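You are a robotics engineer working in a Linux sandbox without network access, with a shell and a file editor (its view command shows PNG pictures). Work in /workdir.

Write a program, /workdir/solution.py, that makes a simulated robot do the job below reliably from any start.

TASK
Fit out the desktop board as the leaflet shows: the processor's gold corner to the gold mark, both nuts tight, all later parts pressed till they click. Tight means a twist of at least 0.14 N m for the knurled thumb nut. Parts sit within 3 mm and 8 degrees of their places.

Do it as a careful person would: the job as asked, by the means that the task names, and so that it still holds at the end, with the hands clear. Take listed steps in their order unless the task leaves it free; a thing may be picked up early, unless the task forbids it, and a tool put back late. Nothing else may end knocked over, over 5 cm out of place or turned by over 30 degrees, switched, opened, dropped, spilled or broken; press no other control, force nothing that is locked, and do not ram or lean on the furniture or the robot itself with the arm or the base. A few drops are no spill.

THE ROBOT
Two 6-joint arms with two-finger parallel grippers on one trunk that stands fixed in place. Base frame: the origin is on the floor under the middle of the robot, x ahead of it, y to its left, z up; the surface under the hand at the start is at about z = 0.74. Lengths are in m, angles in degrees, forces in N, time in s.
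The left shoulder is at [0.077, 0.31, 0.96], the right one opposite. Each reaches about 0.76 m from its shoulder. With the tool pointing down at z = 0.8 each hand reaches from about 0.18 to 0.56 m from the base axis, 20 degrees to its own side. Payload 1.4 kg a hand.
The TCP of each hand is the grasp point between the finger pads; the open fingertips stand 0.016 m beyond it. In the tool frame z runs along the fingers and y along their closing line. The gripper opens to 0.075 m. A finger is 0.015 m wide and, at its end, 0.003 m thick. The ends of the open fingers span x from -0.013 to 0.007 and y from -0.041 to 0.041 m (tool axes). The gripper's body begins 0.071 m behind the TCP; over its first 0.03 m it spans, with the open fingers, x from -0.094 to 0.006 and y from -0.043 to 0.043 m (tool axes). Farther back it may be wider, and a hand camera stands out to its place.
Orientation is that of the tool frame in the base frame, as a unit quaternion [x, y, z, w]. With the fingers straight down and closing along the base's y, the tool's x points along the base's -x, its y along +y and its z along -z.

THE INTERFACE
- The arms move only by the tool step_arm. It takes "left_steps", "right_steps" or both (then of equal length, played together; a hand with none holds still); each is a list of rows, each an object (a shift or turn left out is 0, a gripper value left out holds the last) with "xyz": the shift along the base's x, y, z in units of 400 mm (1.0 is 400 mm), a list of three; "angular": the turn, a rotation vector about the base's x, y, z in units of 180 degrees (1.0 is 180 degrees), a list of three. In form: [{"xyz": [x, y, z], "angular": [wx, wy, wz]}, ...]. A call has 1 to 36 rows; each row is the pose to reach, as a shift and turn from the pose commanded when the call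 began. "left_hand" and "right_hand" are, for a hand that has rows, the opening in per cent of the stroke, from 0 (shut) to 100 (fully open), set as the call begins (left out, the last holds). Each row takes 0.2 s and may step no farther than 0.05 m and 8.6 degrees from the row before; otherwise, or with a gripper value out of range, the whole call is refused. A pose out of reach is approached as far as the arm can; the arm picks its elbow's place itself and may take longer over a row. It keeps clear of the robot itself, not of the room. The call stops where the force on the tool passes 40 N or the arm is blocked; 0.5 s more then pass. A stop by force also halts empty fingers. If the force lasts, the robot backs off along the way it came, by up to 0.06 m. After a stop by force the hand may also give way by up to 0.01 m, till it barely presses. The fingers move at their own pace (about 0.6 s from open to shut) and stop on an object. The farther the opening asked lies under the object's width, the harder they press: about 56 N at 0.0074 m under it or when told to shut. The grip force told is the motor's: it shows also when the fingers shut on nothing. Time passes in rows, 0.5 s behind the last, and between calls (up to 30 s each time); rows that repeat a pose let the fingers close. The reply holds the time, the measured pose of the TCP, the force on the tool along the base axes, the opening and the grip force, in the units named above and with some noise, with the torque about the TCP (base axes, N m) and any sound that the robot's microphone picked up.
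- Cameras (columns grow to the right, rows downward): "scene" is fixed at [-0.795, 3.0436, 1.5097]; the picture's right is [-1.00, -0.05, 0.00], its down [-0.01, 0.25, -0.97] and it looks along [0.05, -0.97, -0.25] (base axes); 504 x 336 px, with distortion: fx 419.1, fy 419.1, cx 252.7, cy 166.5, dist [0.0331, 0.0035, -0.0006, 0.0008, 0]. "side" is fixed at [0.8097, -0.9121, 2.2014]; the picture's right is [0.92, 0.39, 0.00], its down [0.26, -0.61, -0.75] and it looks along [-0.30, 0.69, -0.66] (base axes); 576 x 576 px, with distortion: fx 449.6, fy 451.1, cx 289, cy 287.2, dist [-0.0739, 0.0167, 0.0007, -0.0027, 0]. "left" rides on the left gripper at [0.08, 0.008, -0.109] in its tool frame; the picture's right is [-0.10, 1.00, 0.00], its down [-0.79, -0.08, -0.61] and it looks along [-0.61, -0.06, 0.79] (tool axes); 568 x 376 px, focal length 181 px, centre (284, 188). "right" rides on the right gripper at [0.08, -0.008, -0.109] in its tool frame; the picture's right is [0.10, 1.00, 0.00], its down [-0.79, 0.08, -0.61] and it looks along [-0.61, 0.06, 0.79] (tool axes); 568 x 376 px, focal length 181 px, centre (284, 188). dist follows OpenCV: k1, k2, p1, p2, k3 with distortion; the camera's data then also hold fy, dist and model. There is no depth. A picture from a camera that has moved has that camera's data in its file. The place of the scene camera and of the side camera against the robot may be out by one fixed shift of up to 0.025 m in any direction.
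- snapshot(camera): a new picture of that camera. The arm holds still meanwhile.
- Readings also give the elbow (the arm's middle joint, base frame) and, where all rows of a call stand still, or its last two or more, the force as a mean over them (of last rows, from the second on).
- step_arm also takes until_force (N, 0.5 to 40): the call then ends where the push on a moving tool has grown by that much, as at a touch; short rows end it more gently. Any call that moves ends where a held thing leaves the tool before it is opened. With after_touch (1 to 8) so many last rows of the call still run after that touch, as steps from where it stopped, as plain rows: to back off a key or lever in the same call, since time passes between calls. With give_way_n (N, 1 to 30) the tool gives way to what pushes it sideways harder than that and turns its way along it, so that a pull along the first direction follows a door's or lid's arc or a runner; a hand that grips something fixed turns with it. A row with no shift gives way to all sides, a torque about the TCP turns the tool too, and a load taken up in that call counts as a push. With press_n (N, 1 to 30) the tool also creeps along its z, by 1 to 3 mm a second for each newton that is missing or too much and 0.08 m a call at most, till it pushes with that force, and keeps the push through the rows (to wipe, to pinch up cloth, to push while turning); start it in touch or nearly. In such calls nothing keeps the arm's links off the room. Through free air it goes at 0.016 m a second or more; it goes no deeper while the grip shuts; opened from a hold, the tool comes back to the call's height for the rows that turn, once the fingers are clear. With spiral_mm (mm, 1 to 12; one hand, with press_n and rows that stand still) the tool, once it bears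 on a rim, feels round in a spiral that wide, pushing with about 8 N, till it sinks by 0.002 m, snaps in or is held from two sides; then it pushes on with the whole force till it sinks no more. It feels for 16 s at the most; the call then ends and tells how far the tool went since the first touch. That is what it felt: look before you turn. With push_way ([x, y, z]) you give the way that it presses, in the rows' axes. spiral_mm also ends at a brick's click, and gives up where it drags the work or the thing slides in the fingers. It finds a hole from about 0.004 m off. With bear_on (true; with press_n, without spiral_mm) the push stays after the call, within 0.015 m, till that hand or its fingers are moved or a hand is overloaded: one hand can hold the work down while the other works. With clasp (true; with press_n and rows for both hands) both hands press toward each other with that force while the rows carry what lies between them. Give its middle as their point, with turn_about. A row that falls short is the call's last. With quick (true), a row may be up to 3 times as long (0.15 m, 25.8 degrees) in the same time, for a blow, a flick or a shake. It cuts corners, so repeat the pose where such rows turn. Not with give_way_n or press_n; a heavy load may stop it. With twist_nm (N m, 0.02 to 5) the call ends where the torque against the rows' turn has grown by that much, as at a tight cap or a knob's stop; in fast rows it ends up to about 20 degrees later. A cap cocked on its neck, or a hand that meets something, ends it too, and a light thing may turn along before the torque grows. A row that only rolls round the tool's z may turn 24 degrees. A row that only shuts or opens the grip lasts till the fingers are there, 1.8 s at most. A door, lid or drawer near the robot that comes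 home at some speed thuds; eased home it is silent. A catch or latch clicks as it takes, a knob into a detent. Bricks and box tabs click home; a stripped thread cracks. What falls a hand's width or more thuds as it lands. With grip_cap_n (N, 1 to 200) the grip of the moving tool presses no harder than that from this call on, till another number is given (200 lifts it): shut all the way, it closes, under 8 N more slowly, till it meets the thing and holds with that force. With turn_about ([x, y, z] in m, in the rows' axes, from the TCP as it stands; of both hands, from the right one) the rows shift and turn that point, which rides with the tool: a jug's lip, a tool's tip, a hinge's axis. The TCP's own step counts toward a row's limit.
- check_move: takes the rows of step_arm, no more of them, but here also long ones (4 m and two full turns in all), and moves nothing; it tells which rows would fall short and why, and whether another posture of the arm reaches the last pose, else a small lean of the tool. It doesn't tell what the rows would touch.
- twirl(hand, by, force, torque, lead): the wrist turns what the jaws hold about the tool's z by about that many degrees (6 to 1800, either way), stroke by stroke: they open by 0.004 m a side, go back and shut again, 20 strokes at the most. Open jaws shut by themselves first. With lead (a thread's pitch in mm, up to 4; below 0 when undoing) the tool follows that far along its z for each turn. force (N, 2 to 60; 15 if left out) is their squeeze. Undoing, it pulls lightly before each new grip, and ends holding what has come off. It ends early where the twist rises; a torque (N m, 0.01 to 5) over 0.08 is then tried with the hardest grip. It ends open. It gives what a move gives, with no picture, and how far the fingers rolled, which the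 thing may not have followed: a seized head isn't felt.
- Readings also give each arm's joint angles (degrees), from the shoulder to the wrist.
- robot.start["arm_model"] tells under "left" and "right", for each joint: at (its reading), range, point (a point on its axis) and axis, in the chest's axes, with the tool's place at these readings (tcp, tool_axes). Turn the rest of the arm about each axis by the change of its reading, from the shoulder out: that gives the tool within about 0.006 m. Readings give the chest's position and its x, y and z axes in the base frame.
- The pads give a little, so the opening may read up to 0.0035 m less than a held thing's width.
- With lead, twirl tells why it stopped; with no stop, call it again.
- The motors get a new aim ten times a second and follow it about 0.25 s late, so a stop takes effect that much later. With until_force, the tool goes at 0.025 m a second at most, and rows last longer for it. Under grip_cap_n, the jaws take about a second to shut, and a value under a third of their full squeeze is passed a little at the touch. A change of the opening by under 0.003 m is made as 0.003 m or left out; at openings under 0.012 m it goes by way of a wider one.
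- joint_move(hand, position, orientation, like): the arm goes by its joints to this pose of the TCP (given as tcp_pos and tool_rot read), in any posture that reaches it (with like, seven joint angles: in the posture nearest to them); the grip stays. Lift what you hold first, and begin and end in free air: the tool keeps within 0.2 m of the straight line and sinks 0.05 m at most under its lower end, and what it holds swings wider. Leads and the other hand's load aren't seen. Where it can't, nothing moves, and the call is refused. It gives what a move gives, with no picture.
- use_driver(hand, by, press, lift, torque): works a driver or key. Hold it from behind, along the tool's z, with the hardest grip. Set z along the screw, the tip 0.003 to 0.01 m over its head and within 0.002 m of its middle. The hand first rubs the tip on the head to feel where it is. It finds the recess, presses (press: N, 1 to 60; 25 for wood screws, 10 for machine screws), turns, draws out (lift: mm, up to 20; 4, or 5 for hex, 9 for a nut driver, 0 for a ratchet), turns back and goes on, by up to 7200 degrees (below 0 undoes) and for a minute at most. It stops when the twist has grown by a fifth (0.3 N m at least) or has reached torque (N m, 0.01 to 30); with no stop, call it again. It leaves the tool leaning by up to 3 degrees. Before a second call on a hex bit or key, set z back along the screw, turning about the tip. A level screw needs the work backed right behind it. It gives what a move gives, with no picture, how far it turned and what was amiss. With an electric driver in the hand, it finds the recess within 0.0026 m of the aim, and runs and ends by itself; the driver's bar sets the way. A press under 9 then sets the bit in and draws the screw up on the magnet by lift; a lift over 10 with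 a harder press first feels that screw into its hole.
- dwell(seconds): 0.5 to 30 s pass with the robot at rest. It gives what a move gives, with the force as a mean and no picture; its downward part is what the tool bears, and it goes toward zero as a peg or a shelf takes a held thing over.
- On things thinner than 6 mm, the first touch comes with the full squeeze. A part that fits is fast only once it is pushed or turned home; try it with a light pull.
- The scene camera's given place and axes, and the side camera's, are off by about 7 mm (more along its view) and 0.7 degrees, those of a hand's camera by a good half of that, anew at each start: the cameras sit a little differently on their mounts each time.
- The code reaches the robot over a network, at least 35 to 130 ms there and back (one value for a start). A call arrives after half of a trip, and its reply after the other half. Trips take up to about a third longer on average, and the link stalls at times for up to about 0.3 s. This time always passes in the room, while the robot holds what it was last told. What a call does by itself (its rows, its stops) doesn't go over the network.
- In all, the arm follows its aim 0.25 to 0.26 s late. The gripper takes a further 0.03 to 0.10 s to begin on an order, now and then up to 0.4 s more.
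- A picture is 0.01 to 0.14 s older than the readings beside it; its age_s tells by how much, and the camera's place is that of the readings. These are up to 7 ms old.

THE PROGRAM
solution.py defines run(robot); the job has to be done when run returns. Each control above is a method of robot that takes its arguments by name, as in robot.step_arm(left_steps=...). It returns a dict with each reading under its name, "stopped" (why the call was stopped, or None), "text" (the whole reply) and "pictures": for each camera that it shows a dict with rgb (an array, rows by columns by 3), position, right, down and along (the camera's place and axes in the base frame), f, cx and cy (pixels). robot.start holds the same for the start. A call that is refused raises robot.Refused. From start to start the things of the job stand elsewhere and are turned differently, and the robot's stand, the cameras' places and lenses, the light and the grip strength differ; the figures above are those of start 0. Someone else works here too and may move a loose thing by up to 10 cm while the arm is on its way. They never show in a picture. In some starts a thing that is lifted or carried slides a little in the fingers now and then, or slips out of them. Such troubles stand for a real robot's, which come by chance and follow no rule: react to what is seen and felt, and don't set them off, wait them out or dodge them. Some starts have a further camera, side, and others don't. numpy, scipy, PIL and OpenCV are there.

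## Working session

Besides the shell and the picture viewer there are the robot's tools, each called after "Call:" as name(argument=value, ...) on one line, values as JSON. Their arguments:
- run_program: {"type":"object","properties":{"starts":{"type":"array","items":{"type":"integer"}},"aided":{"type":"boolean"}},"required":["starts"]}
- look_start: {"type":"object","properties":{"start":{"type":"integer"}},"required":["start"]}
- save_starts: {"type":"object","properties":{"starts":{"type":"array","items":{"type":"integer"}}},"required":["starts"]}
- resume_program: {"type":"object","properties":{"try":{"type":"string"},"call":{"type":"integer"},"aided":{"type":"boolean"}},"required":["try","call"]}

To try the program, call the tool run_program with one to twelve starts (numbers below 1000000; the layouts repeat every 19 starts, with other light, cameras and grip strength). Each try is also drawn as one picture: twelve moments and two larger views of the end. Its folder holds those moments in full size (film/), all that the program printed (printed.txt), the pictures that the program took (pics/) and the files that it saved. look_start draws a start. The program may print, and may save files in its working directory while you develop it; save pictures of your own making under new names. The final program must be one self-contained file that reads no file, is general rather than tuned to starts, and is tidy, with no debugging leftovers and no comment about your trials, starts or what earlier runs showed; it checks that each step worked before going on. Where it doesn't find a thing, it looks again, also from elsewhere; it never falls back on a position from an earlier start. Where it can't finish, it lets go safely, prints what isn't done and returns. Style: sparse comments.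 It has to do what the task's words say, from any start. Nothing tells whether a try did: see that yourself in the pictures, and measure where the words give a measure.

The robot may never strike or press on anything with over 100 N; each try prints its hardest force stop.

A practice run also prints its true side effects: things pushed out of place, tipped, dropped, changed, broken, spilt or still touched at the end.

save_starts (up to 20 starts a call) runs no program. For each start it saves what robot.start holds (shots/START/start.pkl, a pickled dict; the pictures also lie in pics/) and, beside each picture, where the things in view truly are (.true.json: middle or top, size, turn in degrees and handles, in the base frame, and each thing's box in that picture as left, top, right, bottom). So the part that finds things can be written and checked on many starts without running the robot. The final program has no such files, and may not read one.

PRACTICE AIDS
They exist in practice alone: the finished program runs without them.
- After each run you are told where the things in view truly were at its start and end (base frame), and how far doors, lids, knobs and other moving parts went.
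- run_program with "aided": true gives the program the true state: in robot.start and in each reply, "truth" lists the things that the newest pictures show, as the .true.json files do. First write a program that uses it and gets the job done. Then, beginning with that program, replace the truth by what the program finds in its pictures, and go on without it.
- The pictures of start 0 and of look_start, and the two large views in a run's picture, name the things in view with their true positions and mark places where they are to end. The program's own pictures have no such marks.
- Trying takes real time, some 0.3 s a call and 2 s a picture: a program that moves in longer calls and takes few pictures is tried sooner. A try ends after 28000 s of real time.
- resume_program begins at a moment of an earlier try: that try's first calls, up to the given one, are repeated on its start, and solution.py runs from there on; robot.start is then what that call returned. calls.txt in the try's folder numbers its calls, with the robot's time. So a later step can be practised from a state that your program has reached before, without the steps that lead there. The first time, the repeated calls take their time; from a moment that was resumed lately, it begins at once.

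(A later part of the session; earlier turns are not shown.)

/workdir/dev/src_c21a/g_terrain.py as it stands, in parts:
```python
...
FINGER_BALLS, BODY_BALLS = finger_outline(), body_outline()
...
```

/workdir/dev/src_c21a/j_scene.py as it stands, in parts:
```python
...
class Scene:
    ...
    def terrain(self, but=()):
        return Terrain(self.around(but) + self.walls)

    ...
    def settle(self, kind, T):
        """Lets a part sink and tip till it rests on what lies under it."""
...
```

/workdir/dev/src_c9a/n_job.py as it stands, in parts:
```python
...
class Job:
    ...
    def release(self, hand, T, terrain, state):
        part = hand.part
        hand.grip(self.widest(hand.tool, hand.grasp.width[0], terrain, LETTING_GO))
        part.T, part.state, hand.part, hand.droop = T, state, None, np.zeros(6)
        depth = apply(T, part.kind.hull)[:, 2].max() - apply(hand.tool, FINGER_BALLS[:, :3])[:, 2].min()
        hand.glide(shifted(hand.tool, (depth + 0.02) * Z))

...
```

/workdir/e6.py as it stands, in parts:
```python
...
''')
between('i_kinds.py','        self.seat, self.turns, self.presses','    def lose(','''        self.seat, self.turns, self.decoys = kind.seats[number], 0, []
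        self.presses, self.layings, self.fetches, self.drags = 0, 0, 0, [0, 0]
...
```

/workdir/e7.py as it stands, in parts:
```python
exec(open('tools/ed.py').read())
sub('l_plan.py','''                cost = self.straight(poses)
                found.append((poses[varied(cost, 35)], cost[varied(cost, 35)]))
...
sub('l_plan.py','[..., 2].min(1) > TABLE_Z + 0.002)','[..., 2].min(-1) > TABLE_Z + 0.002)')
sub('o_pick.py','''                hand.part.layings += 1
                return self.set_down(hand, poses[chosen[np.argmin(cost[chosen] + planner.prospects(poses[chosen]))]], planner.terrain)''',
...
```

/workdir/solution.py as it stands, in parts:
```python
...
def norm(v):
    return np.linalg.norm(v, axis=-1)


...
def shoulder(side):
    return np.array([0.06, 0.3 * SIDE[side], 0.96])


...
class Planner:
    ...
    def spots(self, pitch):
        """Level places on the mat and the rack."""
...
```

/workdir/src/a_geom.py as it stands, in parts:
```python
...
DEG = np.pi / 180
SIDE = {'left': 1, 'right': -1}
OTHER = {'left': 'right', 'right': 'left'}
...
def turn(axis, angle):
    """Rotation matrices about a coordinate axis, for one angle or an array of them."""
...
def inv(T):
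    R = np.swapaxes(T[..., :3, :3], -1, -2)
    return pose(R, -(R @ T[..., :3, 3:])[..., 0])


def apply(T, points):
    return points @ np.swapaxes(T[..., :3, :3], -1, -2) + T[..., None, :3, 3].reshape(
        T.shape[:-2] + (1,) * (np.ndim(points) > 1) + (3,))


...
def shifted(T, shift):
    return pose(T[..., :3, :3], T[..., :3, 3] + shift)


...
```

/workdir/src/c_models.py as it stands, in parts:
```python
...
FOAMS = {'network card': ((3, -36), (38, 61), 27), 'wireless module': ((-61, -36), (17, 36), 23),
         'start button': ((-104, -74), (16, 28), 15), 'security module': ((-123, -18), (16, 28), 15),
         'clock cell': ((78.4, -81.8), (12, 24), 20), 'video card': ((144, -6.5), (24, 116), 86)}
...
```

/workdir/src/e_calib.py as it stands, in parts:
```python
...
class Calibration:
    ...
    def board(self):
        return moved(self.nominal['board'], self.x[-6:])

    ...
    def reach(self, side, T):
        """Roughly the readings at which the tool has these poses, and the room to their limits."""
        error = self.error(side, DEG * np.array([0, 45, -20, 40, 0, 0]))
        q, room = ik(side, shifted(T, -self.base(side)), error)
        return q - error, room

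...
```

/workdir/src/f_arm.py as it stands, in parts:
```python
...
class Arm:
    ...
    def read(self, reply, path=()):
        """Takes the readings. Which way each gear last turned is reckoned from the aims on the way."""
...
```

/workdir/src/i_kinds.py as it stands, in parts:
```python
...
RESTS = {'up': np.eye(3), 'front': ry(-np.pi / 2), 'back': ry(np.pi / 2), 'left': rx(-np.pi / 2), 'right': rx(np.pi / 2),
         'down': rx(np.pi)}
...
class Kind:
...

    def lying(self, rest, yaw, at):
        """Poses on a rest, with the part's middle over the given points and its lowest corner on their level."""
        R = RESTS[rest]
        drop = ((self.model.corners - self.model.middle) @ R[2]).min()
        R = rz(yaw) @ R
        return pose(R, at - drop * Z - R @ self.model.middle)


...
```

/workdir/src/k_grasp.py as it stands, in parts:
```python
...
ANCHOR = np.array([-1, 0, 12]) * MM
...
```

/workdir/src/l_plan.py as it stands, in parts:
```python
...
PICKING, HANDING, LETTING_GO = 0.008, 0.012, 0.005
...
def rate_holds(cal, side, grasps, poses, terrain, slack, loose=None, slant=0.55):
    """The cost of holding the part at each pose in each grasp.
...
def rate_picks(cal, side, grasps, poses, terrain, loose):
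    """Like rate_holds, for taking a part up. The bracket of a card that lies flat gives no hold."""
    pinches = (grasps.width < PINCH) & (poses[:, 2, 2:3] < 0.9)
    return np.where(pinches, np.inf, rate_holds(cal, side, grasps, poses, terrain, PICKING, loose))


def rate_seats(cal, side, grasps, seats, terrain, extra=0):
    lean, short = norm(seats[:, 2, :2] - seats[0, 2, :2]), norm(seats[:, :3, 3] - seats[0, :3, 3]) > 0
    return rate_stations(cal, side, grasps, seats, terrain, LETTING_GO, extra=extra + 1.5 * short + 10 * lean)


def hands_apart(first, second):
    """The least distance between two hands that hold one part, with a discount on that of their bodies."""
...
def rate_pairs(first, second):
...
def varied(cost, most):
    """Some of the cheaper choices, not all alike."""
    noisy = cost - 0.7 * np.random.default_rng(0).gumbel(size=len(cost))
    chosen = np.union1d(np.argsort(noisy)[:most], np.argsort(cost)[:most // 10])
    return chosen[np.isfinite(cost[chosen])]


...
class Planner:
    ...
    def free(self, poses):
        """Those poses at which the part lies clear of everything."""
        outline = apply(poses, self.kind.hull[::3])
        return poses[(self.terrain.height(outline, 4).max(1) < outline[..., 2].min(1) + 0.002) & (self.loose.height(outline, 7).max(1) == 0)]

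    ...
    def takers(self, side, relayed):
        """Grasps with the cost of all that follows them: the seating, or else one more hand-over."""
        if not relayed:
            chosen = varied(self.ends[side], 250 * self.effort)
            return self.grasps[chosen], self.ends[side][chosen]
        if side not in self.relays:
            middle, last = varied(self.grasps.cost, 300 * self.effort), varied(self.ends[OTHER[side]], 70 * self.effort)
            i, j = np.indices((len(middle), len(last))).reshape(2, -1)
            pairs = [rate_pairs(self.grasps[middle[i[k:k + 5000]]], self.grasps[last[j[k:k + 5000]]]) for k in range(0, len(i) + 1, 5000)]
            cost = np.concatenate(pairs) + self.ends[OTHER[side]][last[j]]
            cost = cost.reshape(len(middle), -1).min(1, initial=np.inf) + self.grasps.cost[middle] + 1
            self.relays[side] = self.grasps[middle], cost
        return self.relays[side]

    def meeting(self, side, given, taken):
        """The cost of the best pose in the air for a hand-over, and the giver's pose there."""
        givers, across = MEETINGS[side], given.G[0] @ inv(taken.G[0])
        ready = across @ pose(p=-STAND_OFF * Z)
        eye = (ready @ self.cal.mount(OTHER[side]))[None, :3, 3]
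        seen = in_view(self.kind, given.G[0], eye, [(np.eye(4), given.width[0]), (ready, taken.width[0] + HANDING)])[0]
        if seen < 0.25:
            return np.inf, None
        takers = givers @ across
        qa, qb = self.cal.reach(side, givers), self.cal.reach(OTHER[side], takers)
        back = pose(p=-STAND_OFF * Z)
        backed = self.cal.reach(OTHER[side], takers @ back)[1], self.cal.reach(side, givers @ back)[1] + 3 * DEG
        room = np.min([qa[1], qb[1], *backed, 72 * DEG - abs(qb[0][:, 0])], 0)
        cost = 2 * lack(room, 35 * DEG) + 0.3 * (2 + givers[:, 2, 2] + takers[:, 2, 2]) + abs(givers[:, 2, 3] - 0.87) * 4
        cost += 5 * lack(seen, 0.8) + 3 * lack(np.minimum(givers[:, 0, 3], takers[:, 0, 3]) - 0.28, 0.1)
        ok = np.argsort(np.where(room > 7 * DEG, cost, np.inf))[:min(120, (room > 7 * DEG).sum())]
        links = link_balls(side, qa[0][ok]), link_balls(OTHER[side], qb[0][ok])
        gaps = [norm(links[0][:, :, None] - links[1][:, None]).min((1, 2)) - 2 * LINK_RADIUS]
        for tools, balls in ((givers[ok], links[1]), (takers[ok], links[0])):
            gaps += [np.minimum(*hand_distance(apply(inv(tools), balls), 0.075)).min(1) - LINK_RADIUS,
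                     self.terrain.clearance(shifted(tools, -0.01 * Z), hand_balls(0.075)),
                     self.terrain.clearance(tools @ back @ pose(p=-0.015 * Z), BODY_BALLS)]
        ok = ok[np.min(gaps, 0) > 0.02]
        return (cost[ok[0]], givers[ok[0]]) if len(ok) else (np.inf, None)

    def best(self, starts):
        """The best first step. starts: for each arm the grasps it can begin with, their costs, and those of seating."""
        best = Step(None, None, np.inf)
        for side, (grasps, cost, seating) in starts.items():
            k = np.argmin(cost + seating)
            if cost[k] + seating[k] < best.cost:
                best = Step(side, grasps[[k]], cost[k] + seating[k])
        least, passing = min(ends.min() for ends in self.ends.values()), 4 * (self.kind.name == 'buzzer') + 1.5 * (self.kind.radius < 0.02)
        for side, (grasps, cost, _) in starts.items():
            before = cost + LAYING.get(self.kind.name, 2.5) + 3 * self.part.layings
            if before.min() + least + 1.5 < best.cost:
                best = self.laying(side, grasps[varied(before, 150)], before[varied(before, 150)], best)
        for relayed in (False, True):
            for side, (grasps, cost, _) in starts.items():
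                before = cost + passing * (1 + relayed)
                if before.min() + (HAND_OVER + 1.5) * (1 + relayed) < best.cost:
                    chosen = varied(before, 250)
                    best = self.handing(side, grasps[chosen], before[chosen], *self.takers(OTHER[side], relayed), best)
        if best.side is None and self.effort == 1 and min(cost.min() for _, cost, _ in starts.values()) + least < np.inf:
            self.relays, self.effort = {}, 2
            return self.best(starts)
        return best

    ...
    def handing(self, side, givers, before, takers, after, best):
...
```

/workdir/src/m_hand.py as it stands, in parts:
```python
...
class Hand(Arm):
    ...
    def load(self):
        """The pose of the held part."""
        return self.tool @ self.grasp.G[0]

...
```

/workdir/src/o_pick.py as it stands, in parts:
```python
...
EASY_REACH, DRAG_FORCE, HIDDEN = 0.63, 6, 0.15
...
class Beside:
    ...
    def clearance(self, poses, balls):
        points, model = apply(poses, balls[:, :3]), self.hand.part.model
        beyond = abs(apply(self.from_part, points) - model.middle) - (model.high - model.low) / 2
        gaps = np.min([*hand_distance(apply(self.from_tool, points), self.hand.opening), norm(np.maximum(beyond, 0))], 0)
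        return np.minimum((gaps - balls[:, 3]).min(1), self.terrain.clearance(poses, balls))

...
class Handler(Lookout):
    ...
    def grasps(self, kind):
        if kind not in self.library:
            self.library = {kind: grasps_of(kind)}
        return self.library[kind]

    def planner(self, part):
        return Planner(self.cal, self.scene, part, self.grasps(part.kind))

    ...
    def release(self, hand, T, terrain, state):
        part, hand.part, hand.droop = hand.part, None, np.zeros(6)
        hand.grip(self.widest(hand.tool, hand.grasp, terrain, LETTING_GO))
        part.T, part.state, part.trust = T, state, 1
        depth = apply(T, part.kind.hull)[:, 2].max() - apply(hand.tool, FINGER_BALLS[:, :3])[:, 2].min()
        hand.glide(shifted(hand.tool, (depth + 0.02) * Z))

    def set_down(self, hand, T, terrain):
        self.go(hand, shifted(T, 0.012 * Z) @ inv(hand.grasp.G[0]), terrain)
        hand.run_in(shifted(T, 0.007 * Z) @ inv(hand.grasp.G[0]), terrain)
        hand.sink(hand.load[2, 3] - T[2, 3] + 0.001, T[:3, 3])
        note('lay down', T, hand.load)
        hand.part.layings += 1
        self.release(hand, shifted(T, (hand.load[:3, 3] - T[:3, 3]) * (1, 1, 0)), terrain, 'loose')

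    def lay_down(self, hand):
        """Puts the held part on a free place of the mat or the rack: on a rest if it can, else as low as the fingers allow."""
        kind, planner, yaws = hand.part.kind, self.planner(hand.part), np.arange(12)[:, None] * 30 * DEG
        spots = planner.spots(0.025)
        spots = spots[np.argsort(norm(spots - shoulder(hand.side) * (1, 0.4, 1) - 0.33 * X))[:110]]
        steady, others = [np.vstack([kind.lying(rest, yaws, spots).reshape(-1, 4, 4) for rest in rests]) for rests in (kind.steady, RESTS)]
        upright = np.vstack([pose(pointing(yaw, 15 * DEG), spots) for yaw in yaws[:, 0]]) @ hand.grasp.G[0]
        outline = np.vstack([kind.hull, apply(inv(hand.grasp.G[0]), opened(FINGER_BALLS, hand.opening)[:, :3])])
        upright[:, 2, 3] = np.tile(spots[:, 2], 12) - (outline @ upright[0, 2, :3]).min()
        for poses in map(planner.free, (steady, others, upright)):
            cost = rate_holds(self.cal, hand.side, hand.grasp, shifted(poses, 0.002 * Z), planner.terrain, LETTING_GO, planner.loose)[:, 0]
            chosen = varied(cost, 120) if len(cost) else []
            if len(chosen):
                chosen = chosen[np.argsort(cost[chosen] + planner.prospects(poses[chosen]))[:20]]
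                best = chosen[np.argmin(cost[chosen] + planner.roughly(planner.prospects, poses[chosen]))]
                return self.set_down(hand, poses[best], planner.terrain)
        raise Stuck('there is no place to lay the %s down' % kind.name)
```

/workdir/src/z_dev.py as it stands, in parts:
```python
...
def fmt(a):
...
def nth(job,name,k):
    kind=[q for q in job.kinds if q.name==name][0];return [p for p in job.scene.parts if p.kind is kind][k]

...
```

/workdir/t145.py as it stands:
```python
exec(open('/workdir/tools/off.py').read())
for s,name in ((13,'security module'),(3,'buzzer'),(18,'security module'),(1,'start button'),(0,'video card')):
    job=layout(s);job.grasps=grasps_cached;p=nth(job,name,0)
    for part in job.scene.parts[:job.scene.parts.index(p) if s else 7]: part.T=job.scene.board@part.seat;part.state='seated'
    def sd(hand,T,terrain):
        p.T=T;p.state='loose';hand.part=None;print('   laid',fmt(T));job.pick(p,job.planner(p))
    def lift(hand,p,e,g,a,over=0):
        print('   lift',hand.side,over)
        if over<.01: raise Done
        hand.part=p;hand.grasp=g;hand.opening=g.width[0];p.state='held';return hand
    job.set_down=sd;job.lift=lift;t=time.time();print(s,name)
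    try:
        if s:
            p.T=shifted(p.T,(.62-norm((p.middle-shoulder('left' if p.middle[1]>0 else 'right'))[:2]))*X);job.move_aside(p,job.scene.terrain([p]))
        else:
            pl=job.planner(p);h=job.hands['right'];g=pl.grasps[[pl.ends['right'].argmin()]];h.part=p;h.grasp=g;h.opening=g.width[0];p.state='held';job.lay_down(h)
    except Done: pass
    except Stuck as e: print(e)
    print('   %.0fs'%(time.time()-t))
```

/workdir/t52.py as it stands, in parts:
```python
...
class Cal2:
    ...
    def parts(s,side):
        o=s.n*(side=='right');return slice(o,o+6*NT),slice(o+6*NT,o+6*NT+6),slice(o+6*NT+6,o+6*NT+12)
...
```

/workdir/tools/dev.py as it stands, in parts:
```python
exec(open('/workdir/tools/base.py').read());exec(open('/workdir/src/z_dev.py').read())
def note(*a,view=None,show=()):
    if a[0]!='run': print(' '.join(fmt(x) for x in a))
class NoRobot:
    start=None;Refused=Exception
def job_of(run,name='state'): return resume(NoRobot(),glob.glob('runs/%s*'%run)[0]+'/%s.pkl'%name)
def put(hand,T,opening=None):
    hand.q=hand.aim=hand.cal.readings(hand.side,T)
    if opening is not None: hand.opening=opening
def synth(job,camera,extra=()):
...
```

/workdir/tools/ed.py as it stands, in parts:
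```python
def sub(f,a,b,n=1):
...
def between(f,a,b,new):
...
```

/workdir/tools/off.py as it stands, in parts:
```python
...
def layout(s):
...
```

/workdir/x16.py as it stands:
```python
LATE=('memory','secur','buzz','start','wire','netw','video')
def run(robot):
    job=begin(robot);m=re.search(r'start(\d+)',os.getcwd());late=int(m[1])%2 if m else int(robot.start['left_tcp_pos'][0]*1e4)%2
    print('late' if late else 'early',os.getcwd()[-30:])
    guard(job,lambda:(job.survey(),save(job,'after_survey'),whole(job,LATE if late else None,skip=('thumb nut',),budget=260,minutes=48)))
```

```bash
cd /workdir && grep -A6 "^def module" src/c_models.py; sed -n '/^LINKS/,/^def chain/p' src/a_geom.py | head -20; cat > t146.py <<'EOF'
exec(open('/workdir/tools/off.py').read())
for s in (18,13,1,15):
    job=layout(s);job.grasps=grasps_cached;p=nth(job,'security module',0)
    for part in job.scene.parts[:job.scene.parts.index(p)]: part.T=job.scene.board@part.seat;part.state='seated'
    pl=job.planner(p);print(s,fmt(job.scene.board))
    for side in SIDE:
        e=pl.ends[side];ok=np.argsort(e)[:np.isfinite(e).sum()];print(' ',side,len(ok))
        if len(ok):
            g,c=pl.takers(OTHER[side],True);print('   relay',np.isfinite(c).sum(),np.sort(c)[:3])
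        for k in ok[::max(1,len(ok)//4)][:4]:
            G=pl.grasps.G[k];cost,tw=rate_seats(job.cal,side,pl.grasps[[k]],pl.seats,pl.terrain);T=pl.seats[tw[0]]@inv(G)
            print('    %.1f w%.0f anchor'%(e[k],pl.grasps.width[k]*1e3),(apply(inv(G),ANCHOR)*1e3).round(),fmt(T),'room %.1f'%(job.cal.reach(side,T)[1]/DEG),(job.cal.reach(side,T)[0]/DEG).round(),'body %.0f'%(1e3*pl.terrain.clearance(T,BODY_BALLS)))
EOF
(ulimit -v 3000000; timeout 200 python3 -u t146.py 2>&1 | cut -c1-200)
```

```text
def module(width, length, top, tongue, colour):
    return [box(width, length, (5, top), colour), box(2.2, tongue, (0, 5), GOLD)]


def wireless():
    return module(9, 30, 32, 22, SILVER) + [disc((0, y), 4, (32, 35), GOLD, sides=8) for y in (-8, 8)]

LINKS = np.array([(0.02, 0, 0), (0, 0, 0.264), (0.245, 0, 0.06), (0.074, 0, 0), (0, 0, 0), (0.1663, 0, -0.044)])
LOW = np.array([-140, -88, -60, -88, -88, -118]) * DEG
HIGH = np.array([140, 118, 66, 88, 88, 118]) * DEG
RAKE = ry(-0.95 * DEG)


def shoulder(side):
    return np.array([0.06, 0.3 * SIDE[side], 0.96])


def chain(side, q):
18 at[562 -77 755] z[-0.  0.  1.] y[ 0.  1. -0.]
  left 8
   relay 0 [inf inf inf]
    7.4 w19 anchor [ 2. -1. 14.] at[660  -6 777] z[ 0.67 -0.47 -0.57] y[ 0.58  0.82 -0.  ] room 3.5 [-26.  78. -50.  11.  -7.   8.] body 4
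    7.5 w19 anchor [ 3. -2. 14.] at[661  -7 777] z[ 0.67 -0.47 -0.57] y[ 0.58  0.82 -0.  ] room 2.6 [-26.  79. -52.  12.  -7.   8.] body 4
    8.2 w19 anchor [ 0.  0. 17.] at[658  -5 780] z[ 0.67 -0.47 -0.57] y[ 0.58  0.82 -0.  ] room 4.4 [-26.  77. -48.  11.  -7.   8.] body 6
    8.6 w19 anchor [ 0.  0. 14.] at[658  -5 777] z[ 0.67 -0.47 -0.57] y[ 0.58  0.82 -0.  ] room 4.4 [-26.  77. -48.  10.  -7.   8.] body 4
  right 0
13 at[562 -75 756] z[0. 0. 1.] y[ 0.  1. -0.]
  left 14
   relay 0 [inf inf inf]
    5.6 w19 anchor [ 2. -1. 14.] at[660  -4 778] z[ 0.63 -0.44 -0.64] y[ 0.57  0.82 -0.  ] room 2.6 [-26.  78. -53.  17.  -6.   4.] body 20
    5.8 w19 anchor [-3.  2. 14.] at[661  -5 778] z[ 0.67 -0.47 -0.57] y[ 0.57  0.82 -0.  ] room 8.7 [-26.  74. -40.   4.  -7.   3.] body 6
    7.1 w19 anchor [ 3. -3. 14.] at[661  -6 778] z[ 0.63 -0.44 -0.64] y[ 0.57  0.82 -0.  ] room 1.7 [-26.  79. -55.  18.  -6.   4.] body 20
    7.3 w19 anchor [-0. -0. 17.] at[658  -3 780] z[ 0.67 -0.47 -0.57] y[ 0.57  0.82 -0.  ] room 10.4 [-25.  72. -37.   3.  -7.   3.] body 9
  right 0
1 at[562 -75 755] z[0. 0. 1.] y[ 0.  1. -0.]
  left 18
   relay 2 [16.57 19.28   inf]
    5.2 w19 anchor [ 3. -2. 14.] at[661  -5 777] z[ 0.67 -0.47 -0.57] y[ 0.57  0.82 -0.  ] room 8.3 [-26.  74. -41.   4.  -6.   6.] body 13
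    6.2 w19 anchor [ 2. -1. 14.] at[660  -4 778] z[ 0.63 -0.44 -0.64] y[ 0.57  0.82 -0.  ] room 2.2 [-26.  78. -53.  17.  -5.   6.] body 24
    7.1 w19 anchor [ 0.  0. 14.] at[658  -3 777] z[ 0.67 -0.47 -0.57] y[ 0.57  0.82 -0.  ] room 10.0 [-26.  72. -38.   2.  -6.   6.] body 13
    8.2 w19 anchor [ 0.  0. 17.] at[657  -3 779] z[ 0.71 -0.5  -0.5 ] y[ 0.57  0.82 -0.  ] room 16.0 [-26.  70. -29.  -9.  -7.   5.] body 3
  right 0
15 at[561 -75 756] z[ 0. -0.  1.] y[-0.  1.  0.]
  left 24
   relay 2 [18.62 21.44   inf]
    4.2 w19 anchor [ 2. -1. 14.] at[659  -4 778] z[ 0.63 -0.44 -0.64] y[0.57 0.82 0.  ] room 7.2 [-26.  73. -43.   9.  -6.   5.] body 15
    6.3 w19 anchor [ 2. -1. 14.] at[659  -4 777] z[ 0.67 -0.47 -0.57] y[0.57 0.82 0.  ] room 14.0 [-26.  69. -32.  -3.  -7.   5.] body 6
    8.5 w19 anchor [-2.  1. 14.] at[655  -4 779] z[ 0.64 -0.3  -0.71] y[0.42 0.91 0.  ] room 1.9 [-28.  77. -54.  21.   2.  -2.] body 4
    10.2 w19 anchor [ 0.  0. 12.] at[657  -3 775] z[ 0.67 -0.47 -0.57] y[0.57 0.82 0.  ] room 14.8 [-26.  69. -31.  -4.  -7.   5.] body 4
  right 0
```

```bash
cd /workdir && cat > t147.py <<'EOF'
exec(open('/workdir/tools/off.py').read())
for s in (18,):
    job=layout(s);job.grasps=grasps_cached;p=nth(job,'security module',0)
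    for part in job.scene.parts[:job.scene.parts.index(p)]: part.T=job.scene.board@part.seat;part.state='seated'
    pl=job.planner(p);g=pl.grasps;e=pl.ends['left'];ok=np.argsort(e)[:np.isfinite(e).sum()]
    print(len(g),np.unique((g.width*1e3).round(),return_counts=True))
    gaps=np.array([np.concatenate([hands_apart(g[i],g[np.full(len(i),k)]) for i in np.array_split(np.arange(len(g)),6)]) for k in ok[:6]])
    face=np.array([(g.G[:,2,:3]*g.G[k,2,:3]).sum(1) for k in ok[:6]]);gaps[face>.55]=-1
    p.T=p.kind.lying('front',0,np.array([.4,-.1,.74]))
    poses=np.array([p.kind.lying('front',y*DEG,np.array([.38,-.1,.74])) for y in range(0,360,45)])
    pk=rate_picks(job.cal,'right',g,poses,pl.terrain,pl.loose).min(0)
    ax=abs(g.G[:,1,:3]).argmax(1)
    for a in range(3):
        for name,m in (('all',ax==a),('pickable',(ax==a)&np.isfinite(pk))):
            idx=np.flatnonzero(m);b=gaps[:,idx].max(0);print('axis',a,name,len(idx),(b>.0022).sum(),(b>.001).sum())
            for k in idx[np.argsort(-b)[:3]]:
                j=ok[gaps[:,k].argmax()];print('    gap %.1f cost %.1f w%.0f'%(gaps[:,k].max()*1e3,g.cost[k],g.width[k]*1e3),(apply(inv(g.G[k]),ANCHOR)*1e3).round(),'z',g.G[k,2,:3].round(2),'y',g.G[k,1,:3].round(2),'| taker z',g.G[j,2,:3].round(2),'meet %.1f'%pl.meeting('right',g[[k]],g[[j]])[0])
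EOF
(ulimit -v 3000000; timeout 200 python3 -u t147.py 2>&1 | cut -c1-200); grep -A16 "^def hand_distance" src/g_terrain.py
```

```text
10616 (array([ 8., 17., 18., 19., 20., 24.], dtype=float32), array([4136,   12, 2452, 2028,  616, 1372]))
axis 0 all 4136 30 60
    gap 3.6 cost 2.5 w8 [-0. -0.  4.] z [0.   0.57 0.82] y [1. 0. 0.] | taker z [-0.67  0.47 -0.57] meet 0.6
    gap 3.6 cost 2.5 w8 [ 0. -0.  4.] z [ 0.   -0.57  0.82] y [-1.  0.  0.] | taker z [ 0.67 -0.47 -0.57] meet 0.6
    gap 3.6 cost 2.5 w8 [0. 0. 4.] z [ 0.   -0.64  0.77] y [-1.  0.  0.] | taker z [ 0.67 -0.47 -0.57] meet 0.9
axis 0 pickable 0 0 0
axis 1 all 5088 0 32
    gap 1.9 cost 4.4 w18 [0. 0. 4.] z [0.64 0.   0.77] y [-0. -1.  0.] | taker z [ 0.67 -0.47 -0.57] meet 1.6
    gap 1.9 cost 4.4 w18 [ 0. -0.  4.] z [-0.64  0.    0.77] y [0. 1. 0.] | taker z [-0.67  0.47 -0.57] meet 1.6
    gap 1.9 cost 4.4 w18 [ 0. -0.  4.] z [-0.71  0.    0.71] y [0. 1. 0.] | taker z [-0.67  0.47 -0.57] meet 1.5
axis 1 pickable 0 0 0
axis 2 all 1392 2 88
    gap 2.2 cost 2.8 w24 [ 5.  0. 12.] z [0. 1. 0.] y [0. 0. 1.] | taker z [ 0.67 -0.47 -0.57] meet 0.4
    gap 2.2 cost 2.8 w24 [-5.  0. 12.] z [-0. -1.  0.] y [0. 0. 1.] | taker z [-0.67  0.47 -0.57] meet 0.4
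    gap 2.0 cost 4.3 w24 [-3.  0. 12.] z [ 0.87 -0.5   0.  ] y [-0. -0. -1.] | taker z [-0.67  0.47 -0.57] meet 1.2
axis 2 pickable 0 0 0
def hand_distance(points, opening, slack=0):
    """How far points in the tool frame are from the fingers, which may open by slack, and from the rest of the hand."""
    x, y, z = np.moveaxis(points, -1, 0) / np.float32(MM)
    y = abs(y)
    gap = y - opening / MM / 2
    outer = np.maximum(5.3 - 0.18 * z, 2.5 - 0.41 * z) + slack / MM / 2
    finger = np.max([x - 5.5, 0.66 * z - 0.75 * x - 14.9, z - 15, -76 - z, -gap, gap - outer], 0)
    body = np.max([x - 14, -94 - x, np.minimum(y - 44, gap - 26 - slack / MM / 2), z + 60, -230 - z], 0)
    camera = np.max([x - 106, -x, y - 20, z + 99, -175 - z], 0)
    return finger * MM, np.minimum(body, camera) * MM


def link_balls(side, q):
    """Balls of LINK_RADIUS along the upper arm and the forearm."""
    origins = chain(side, q)[1]
    return np.stack([origins[..., j, :] * (1 - t) + origins[..., j + 1, :] * t
                     for j in (1, 2) for t in (0.25, 0.5, 0.75, 1)] + [origins[..., 4, :]], -2)
```

```bash
cd /workdir && cat > e8.py <<'EOF'
exec(open('tools/ed.py').read())
between('l_plan.py','        if side not in self.relays:','    def meeting(','''        if side not in self.relays:
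            last = varied(self.ends[OTHER[side]], 60)
            middle = varied(self.grasps.cost, 40000 * self.effort // max(len(last), 1))
            cost = np.full(len(middle), np.inf)
            for k in last:
                pairs = rate_pairs(self.grasps[middle], self.grasps[np.full(len(middle), k)])
                cost = np.minimum(cost, pairs + self.ends[OTHER[side]][k] + self.grasps.cost[middle] + 1)
            chosen = varied(cost, 250)
            self.relays[side] = self.grasps[middle[chosen]], cost[chosen]
        return self.relays[side]

''')
sub('l_plan.py','''                    chosen = varied(before, 250)
                    best = self.handing(side, grasps[chosen], before[chosen], *self.takers(OTHER[side], relayed), best)''',
'''                    takers, after = self.takers(OTHER[side], relayed)
                    chosen = varied(before, 60000 * self.effort // max(len(after), 1))
                    best = self.handing(side, grasps[chosen], before[chosen], takers, after, best)''')
s=open('t145.py').read().replace("p.T=T;p.state='loose';","p.layings+=1\n        if p.layings>2: raise Done\n        p.T=T;p.state='loose';").replace("(3,'buzzer'),","(5,'security module'),(15,'security module'),(11,'security module'),")
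open('t145.py','w').write(s)
EOF
python3 e8.py; (ulimit -v 3000000; timeout 200 python3 -u t145.py 2>&1 | head -50 | cut -c1-200)
```

```text
13 security module
   lift left 0.012
   laid at[344   2 744] z[-0.5  -0.87  0.  ] y[-0.87  0.5   0.  ]
plan 21 True False
   lift right 0.0008
   3s
5 security module
   0s
15 security module
   0s
11 security module
   lift left 0.012
   laid at[417  56 744] z[-0.5   0.87  0.  ] y[0.87 0.5  0.  ]
plan 29 True False
   lift left 0.0008
   3s
18 security module
   lift left 0.012
   laid at[350 -12 744] z[-1.  0.  0.] y[0. 1. 0.]
plan 28 True False
   lift left 0.0008
   4s
1 start button
   lift left 0.012
   laid at[343   0 746] z[-0.5  -0.87  0.  ] y[-0.87  0.5   0.  ]
plan 10.21 True False
   lift right 0.0008
   4s
0 video card
   laid at[ 570 -218  740] z[0. 0. 1.] y[0. 1. 0.]
plan 1.86 False False
   lift right 0.0008
   6s
```

```bash
cd /workdir && cat > e9.py <<'EOF'
exec(open('tools/ed.py').read())
sub('o_pick.py','''        spots = spots[np.argsort(norm(spots - shoulder(hand.side) * (1, 0.4, 1) - 0.33 * X))[:110]]
''','''        spots = spots[norm((spots - shoulder(hand.side))[:, :2]) < EASY_REACH - 0.03]
''')
sub('o_pick.py','''        for poses in map(planner.free, (steady, others, upright)):
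''','''        for poses in map(planner.free, (steady, others, upright)):
            poses = poses[np.argsort(norm(poses[:, :2, 3] - (0.39, 0.12 * SIDE[hand.side])))[:1500]]
''')
s=open('t145.py').read().replace("(13,'security module'),(5,'security module'),(15,'security module'),(11,'security module'),(18,'security module'),(1,'start button'),","")
s=s.replace("(0,'video card'))","(0,'video card'),)")
open('t145.py','w').write(s)
EOF
python3 e9.py; (ulimit -v 3000000; timeout 100 python3 -u t145.py 2>&1 | head -50 | cut -c1-200); ./mk.sh x16.py; python3 -m pyflakes solution.py 2>/dev/null | head
```

```text
0 video card
   laid at[373 -83 740] z[0. 0. 1.] y[-0.87  0.5   0.  ]
plan 1.86 False False
   lift right 0.0008
   6s
```

```bash
cd /workdir && cat > t148.py <<'EOF'
exec(open('/workdir/tools/off.py').read())
job=layout(0);job.grasps=grasps_cached;p=nth(job,'video card',0);kind=p.kind
for part in job.scene.parts[:7]: part.T=job.scene.board@part.seat;part.state='seated'
pl=job.planner(p);g=pl.grasps[[pl.ends['right'].argmin()]];print(fmt(inv(g.G[0])),g.width,g.play,kind.steady)
spots=pl.spots(.025);yaws=np.arange(12)[:,None]*30*DEG
for rest in ('front','back'):
    poses=pl.free(kind.lying(rest,yaws,spots).reshape(-1,4,4));T=poses@inv(g.G[0])
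    print(rest,len(poses),np.isfinite(rate_holds(job.cal,'right',g,shifted(poses,.002*Z),pl.terrain,LETTING_GO,pl.loose)).sum(),fmt(T[0]),(job.cal.reach('right',T)[1]>0).sum(),pl.terrain.clearance(T,BODY_BALLS).max(),pl.terrain.clearance(T,FINGER_BALLS).max())
EOF
(ulimit -v 3000000; timeout 100 python3 -u t148.py 2>&1 | cut -c1-200)
```

```text
at[-20 -66  65] z[ 0.64  0.   -0.77] y[0. 1. 0.] [0.] [0.01] ['front', 'back']
front 413 0 at[ 332 -134  736] z[0.77 0.   0.64] y[0. 1. 0.] 0 -0.1605250301361084 -0.038953972816467286
back 417 0 at[ 393 -134  761] z[-0.77  0.   -0.64] y[0. 1. 0.] 47 0.0005585551261901855 0.008854733943939208
```

```bash
cd /workdir && cat > e10.py <<'EOF'
exec(open('tools/ed.py').read())
sub('i_kinds.py','def lying(self, rest, yaw, at):','def lying(self, rest, yaw, at, tilt=np.eye(3)):')
sub('i_kinds.py','        R = RESTS[rest]\n','        R = tilt @ RESTS[rest]\n')
between('o_pick.py','        steady, others = [np.vstack','        upright = np.vstack','''        steady, tilted, others = [
            np.vstack([kind.lying(rest, yaws, spots, tilt).reshape(-1, 4, 4) for rest in rests for tilt in tilts]) for rests, tilts in (
                (kind.steady, [np.eye(3)]), (kind.steady, [turn(k, a * DEG) for k in (0, 1) for a in (-14, 14)]), (RESTS, [np.eye(3)]))]
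''')
sub('o_pick.py','(steady, others, upright)):','(steady, tilted, others, upright)):')
sub('o_pick.py','SIDE[hand.side])))[:1500]]','SIDE[hand.side])))[:4000]]')
sub('o_pick.py',"self.release(hand, shifted(T, (hand.load[:3, 3] - T[:3, 3]) * (1, 1, 0)), terrain, 'loose')","""part = hand.part
        self.release(hand, shifted(T, (hand.load[:3, 3] - T[:3, 3]) * (1, 1, 0)), terrain, 'loose')
        part.T = self.scene.settle(part.kind, part.T)""")
sub('o_pick.py','''        hand.part.layings += 1
        part = hand.part
''','''        part = hand.part
        part.layings += 1
''')
sub('l_plan.py','''        outline = apply(poses, self.kind.hull[::3])
''','''        if len(poses) > 4000:
            return np.vstack([self.free(half) for half in np.array_split(poses, 2)])
        outline = apply(poses, self.kind.hull[::3])
''')
EOF
python3 e10.py; (ulimit -v 3000000; timeout 100 python3 -u t145.py 2>&1 | head -50 | cut -c1-200); ./mk.sh x16.py
```

```text
0 video card
   laid at[360 -86 741] z[-0.49  0.84  0.24] y[-0.87 -0.5   0.  ]
plan 7.37 True False
   lift left 0.0008
   5s
```

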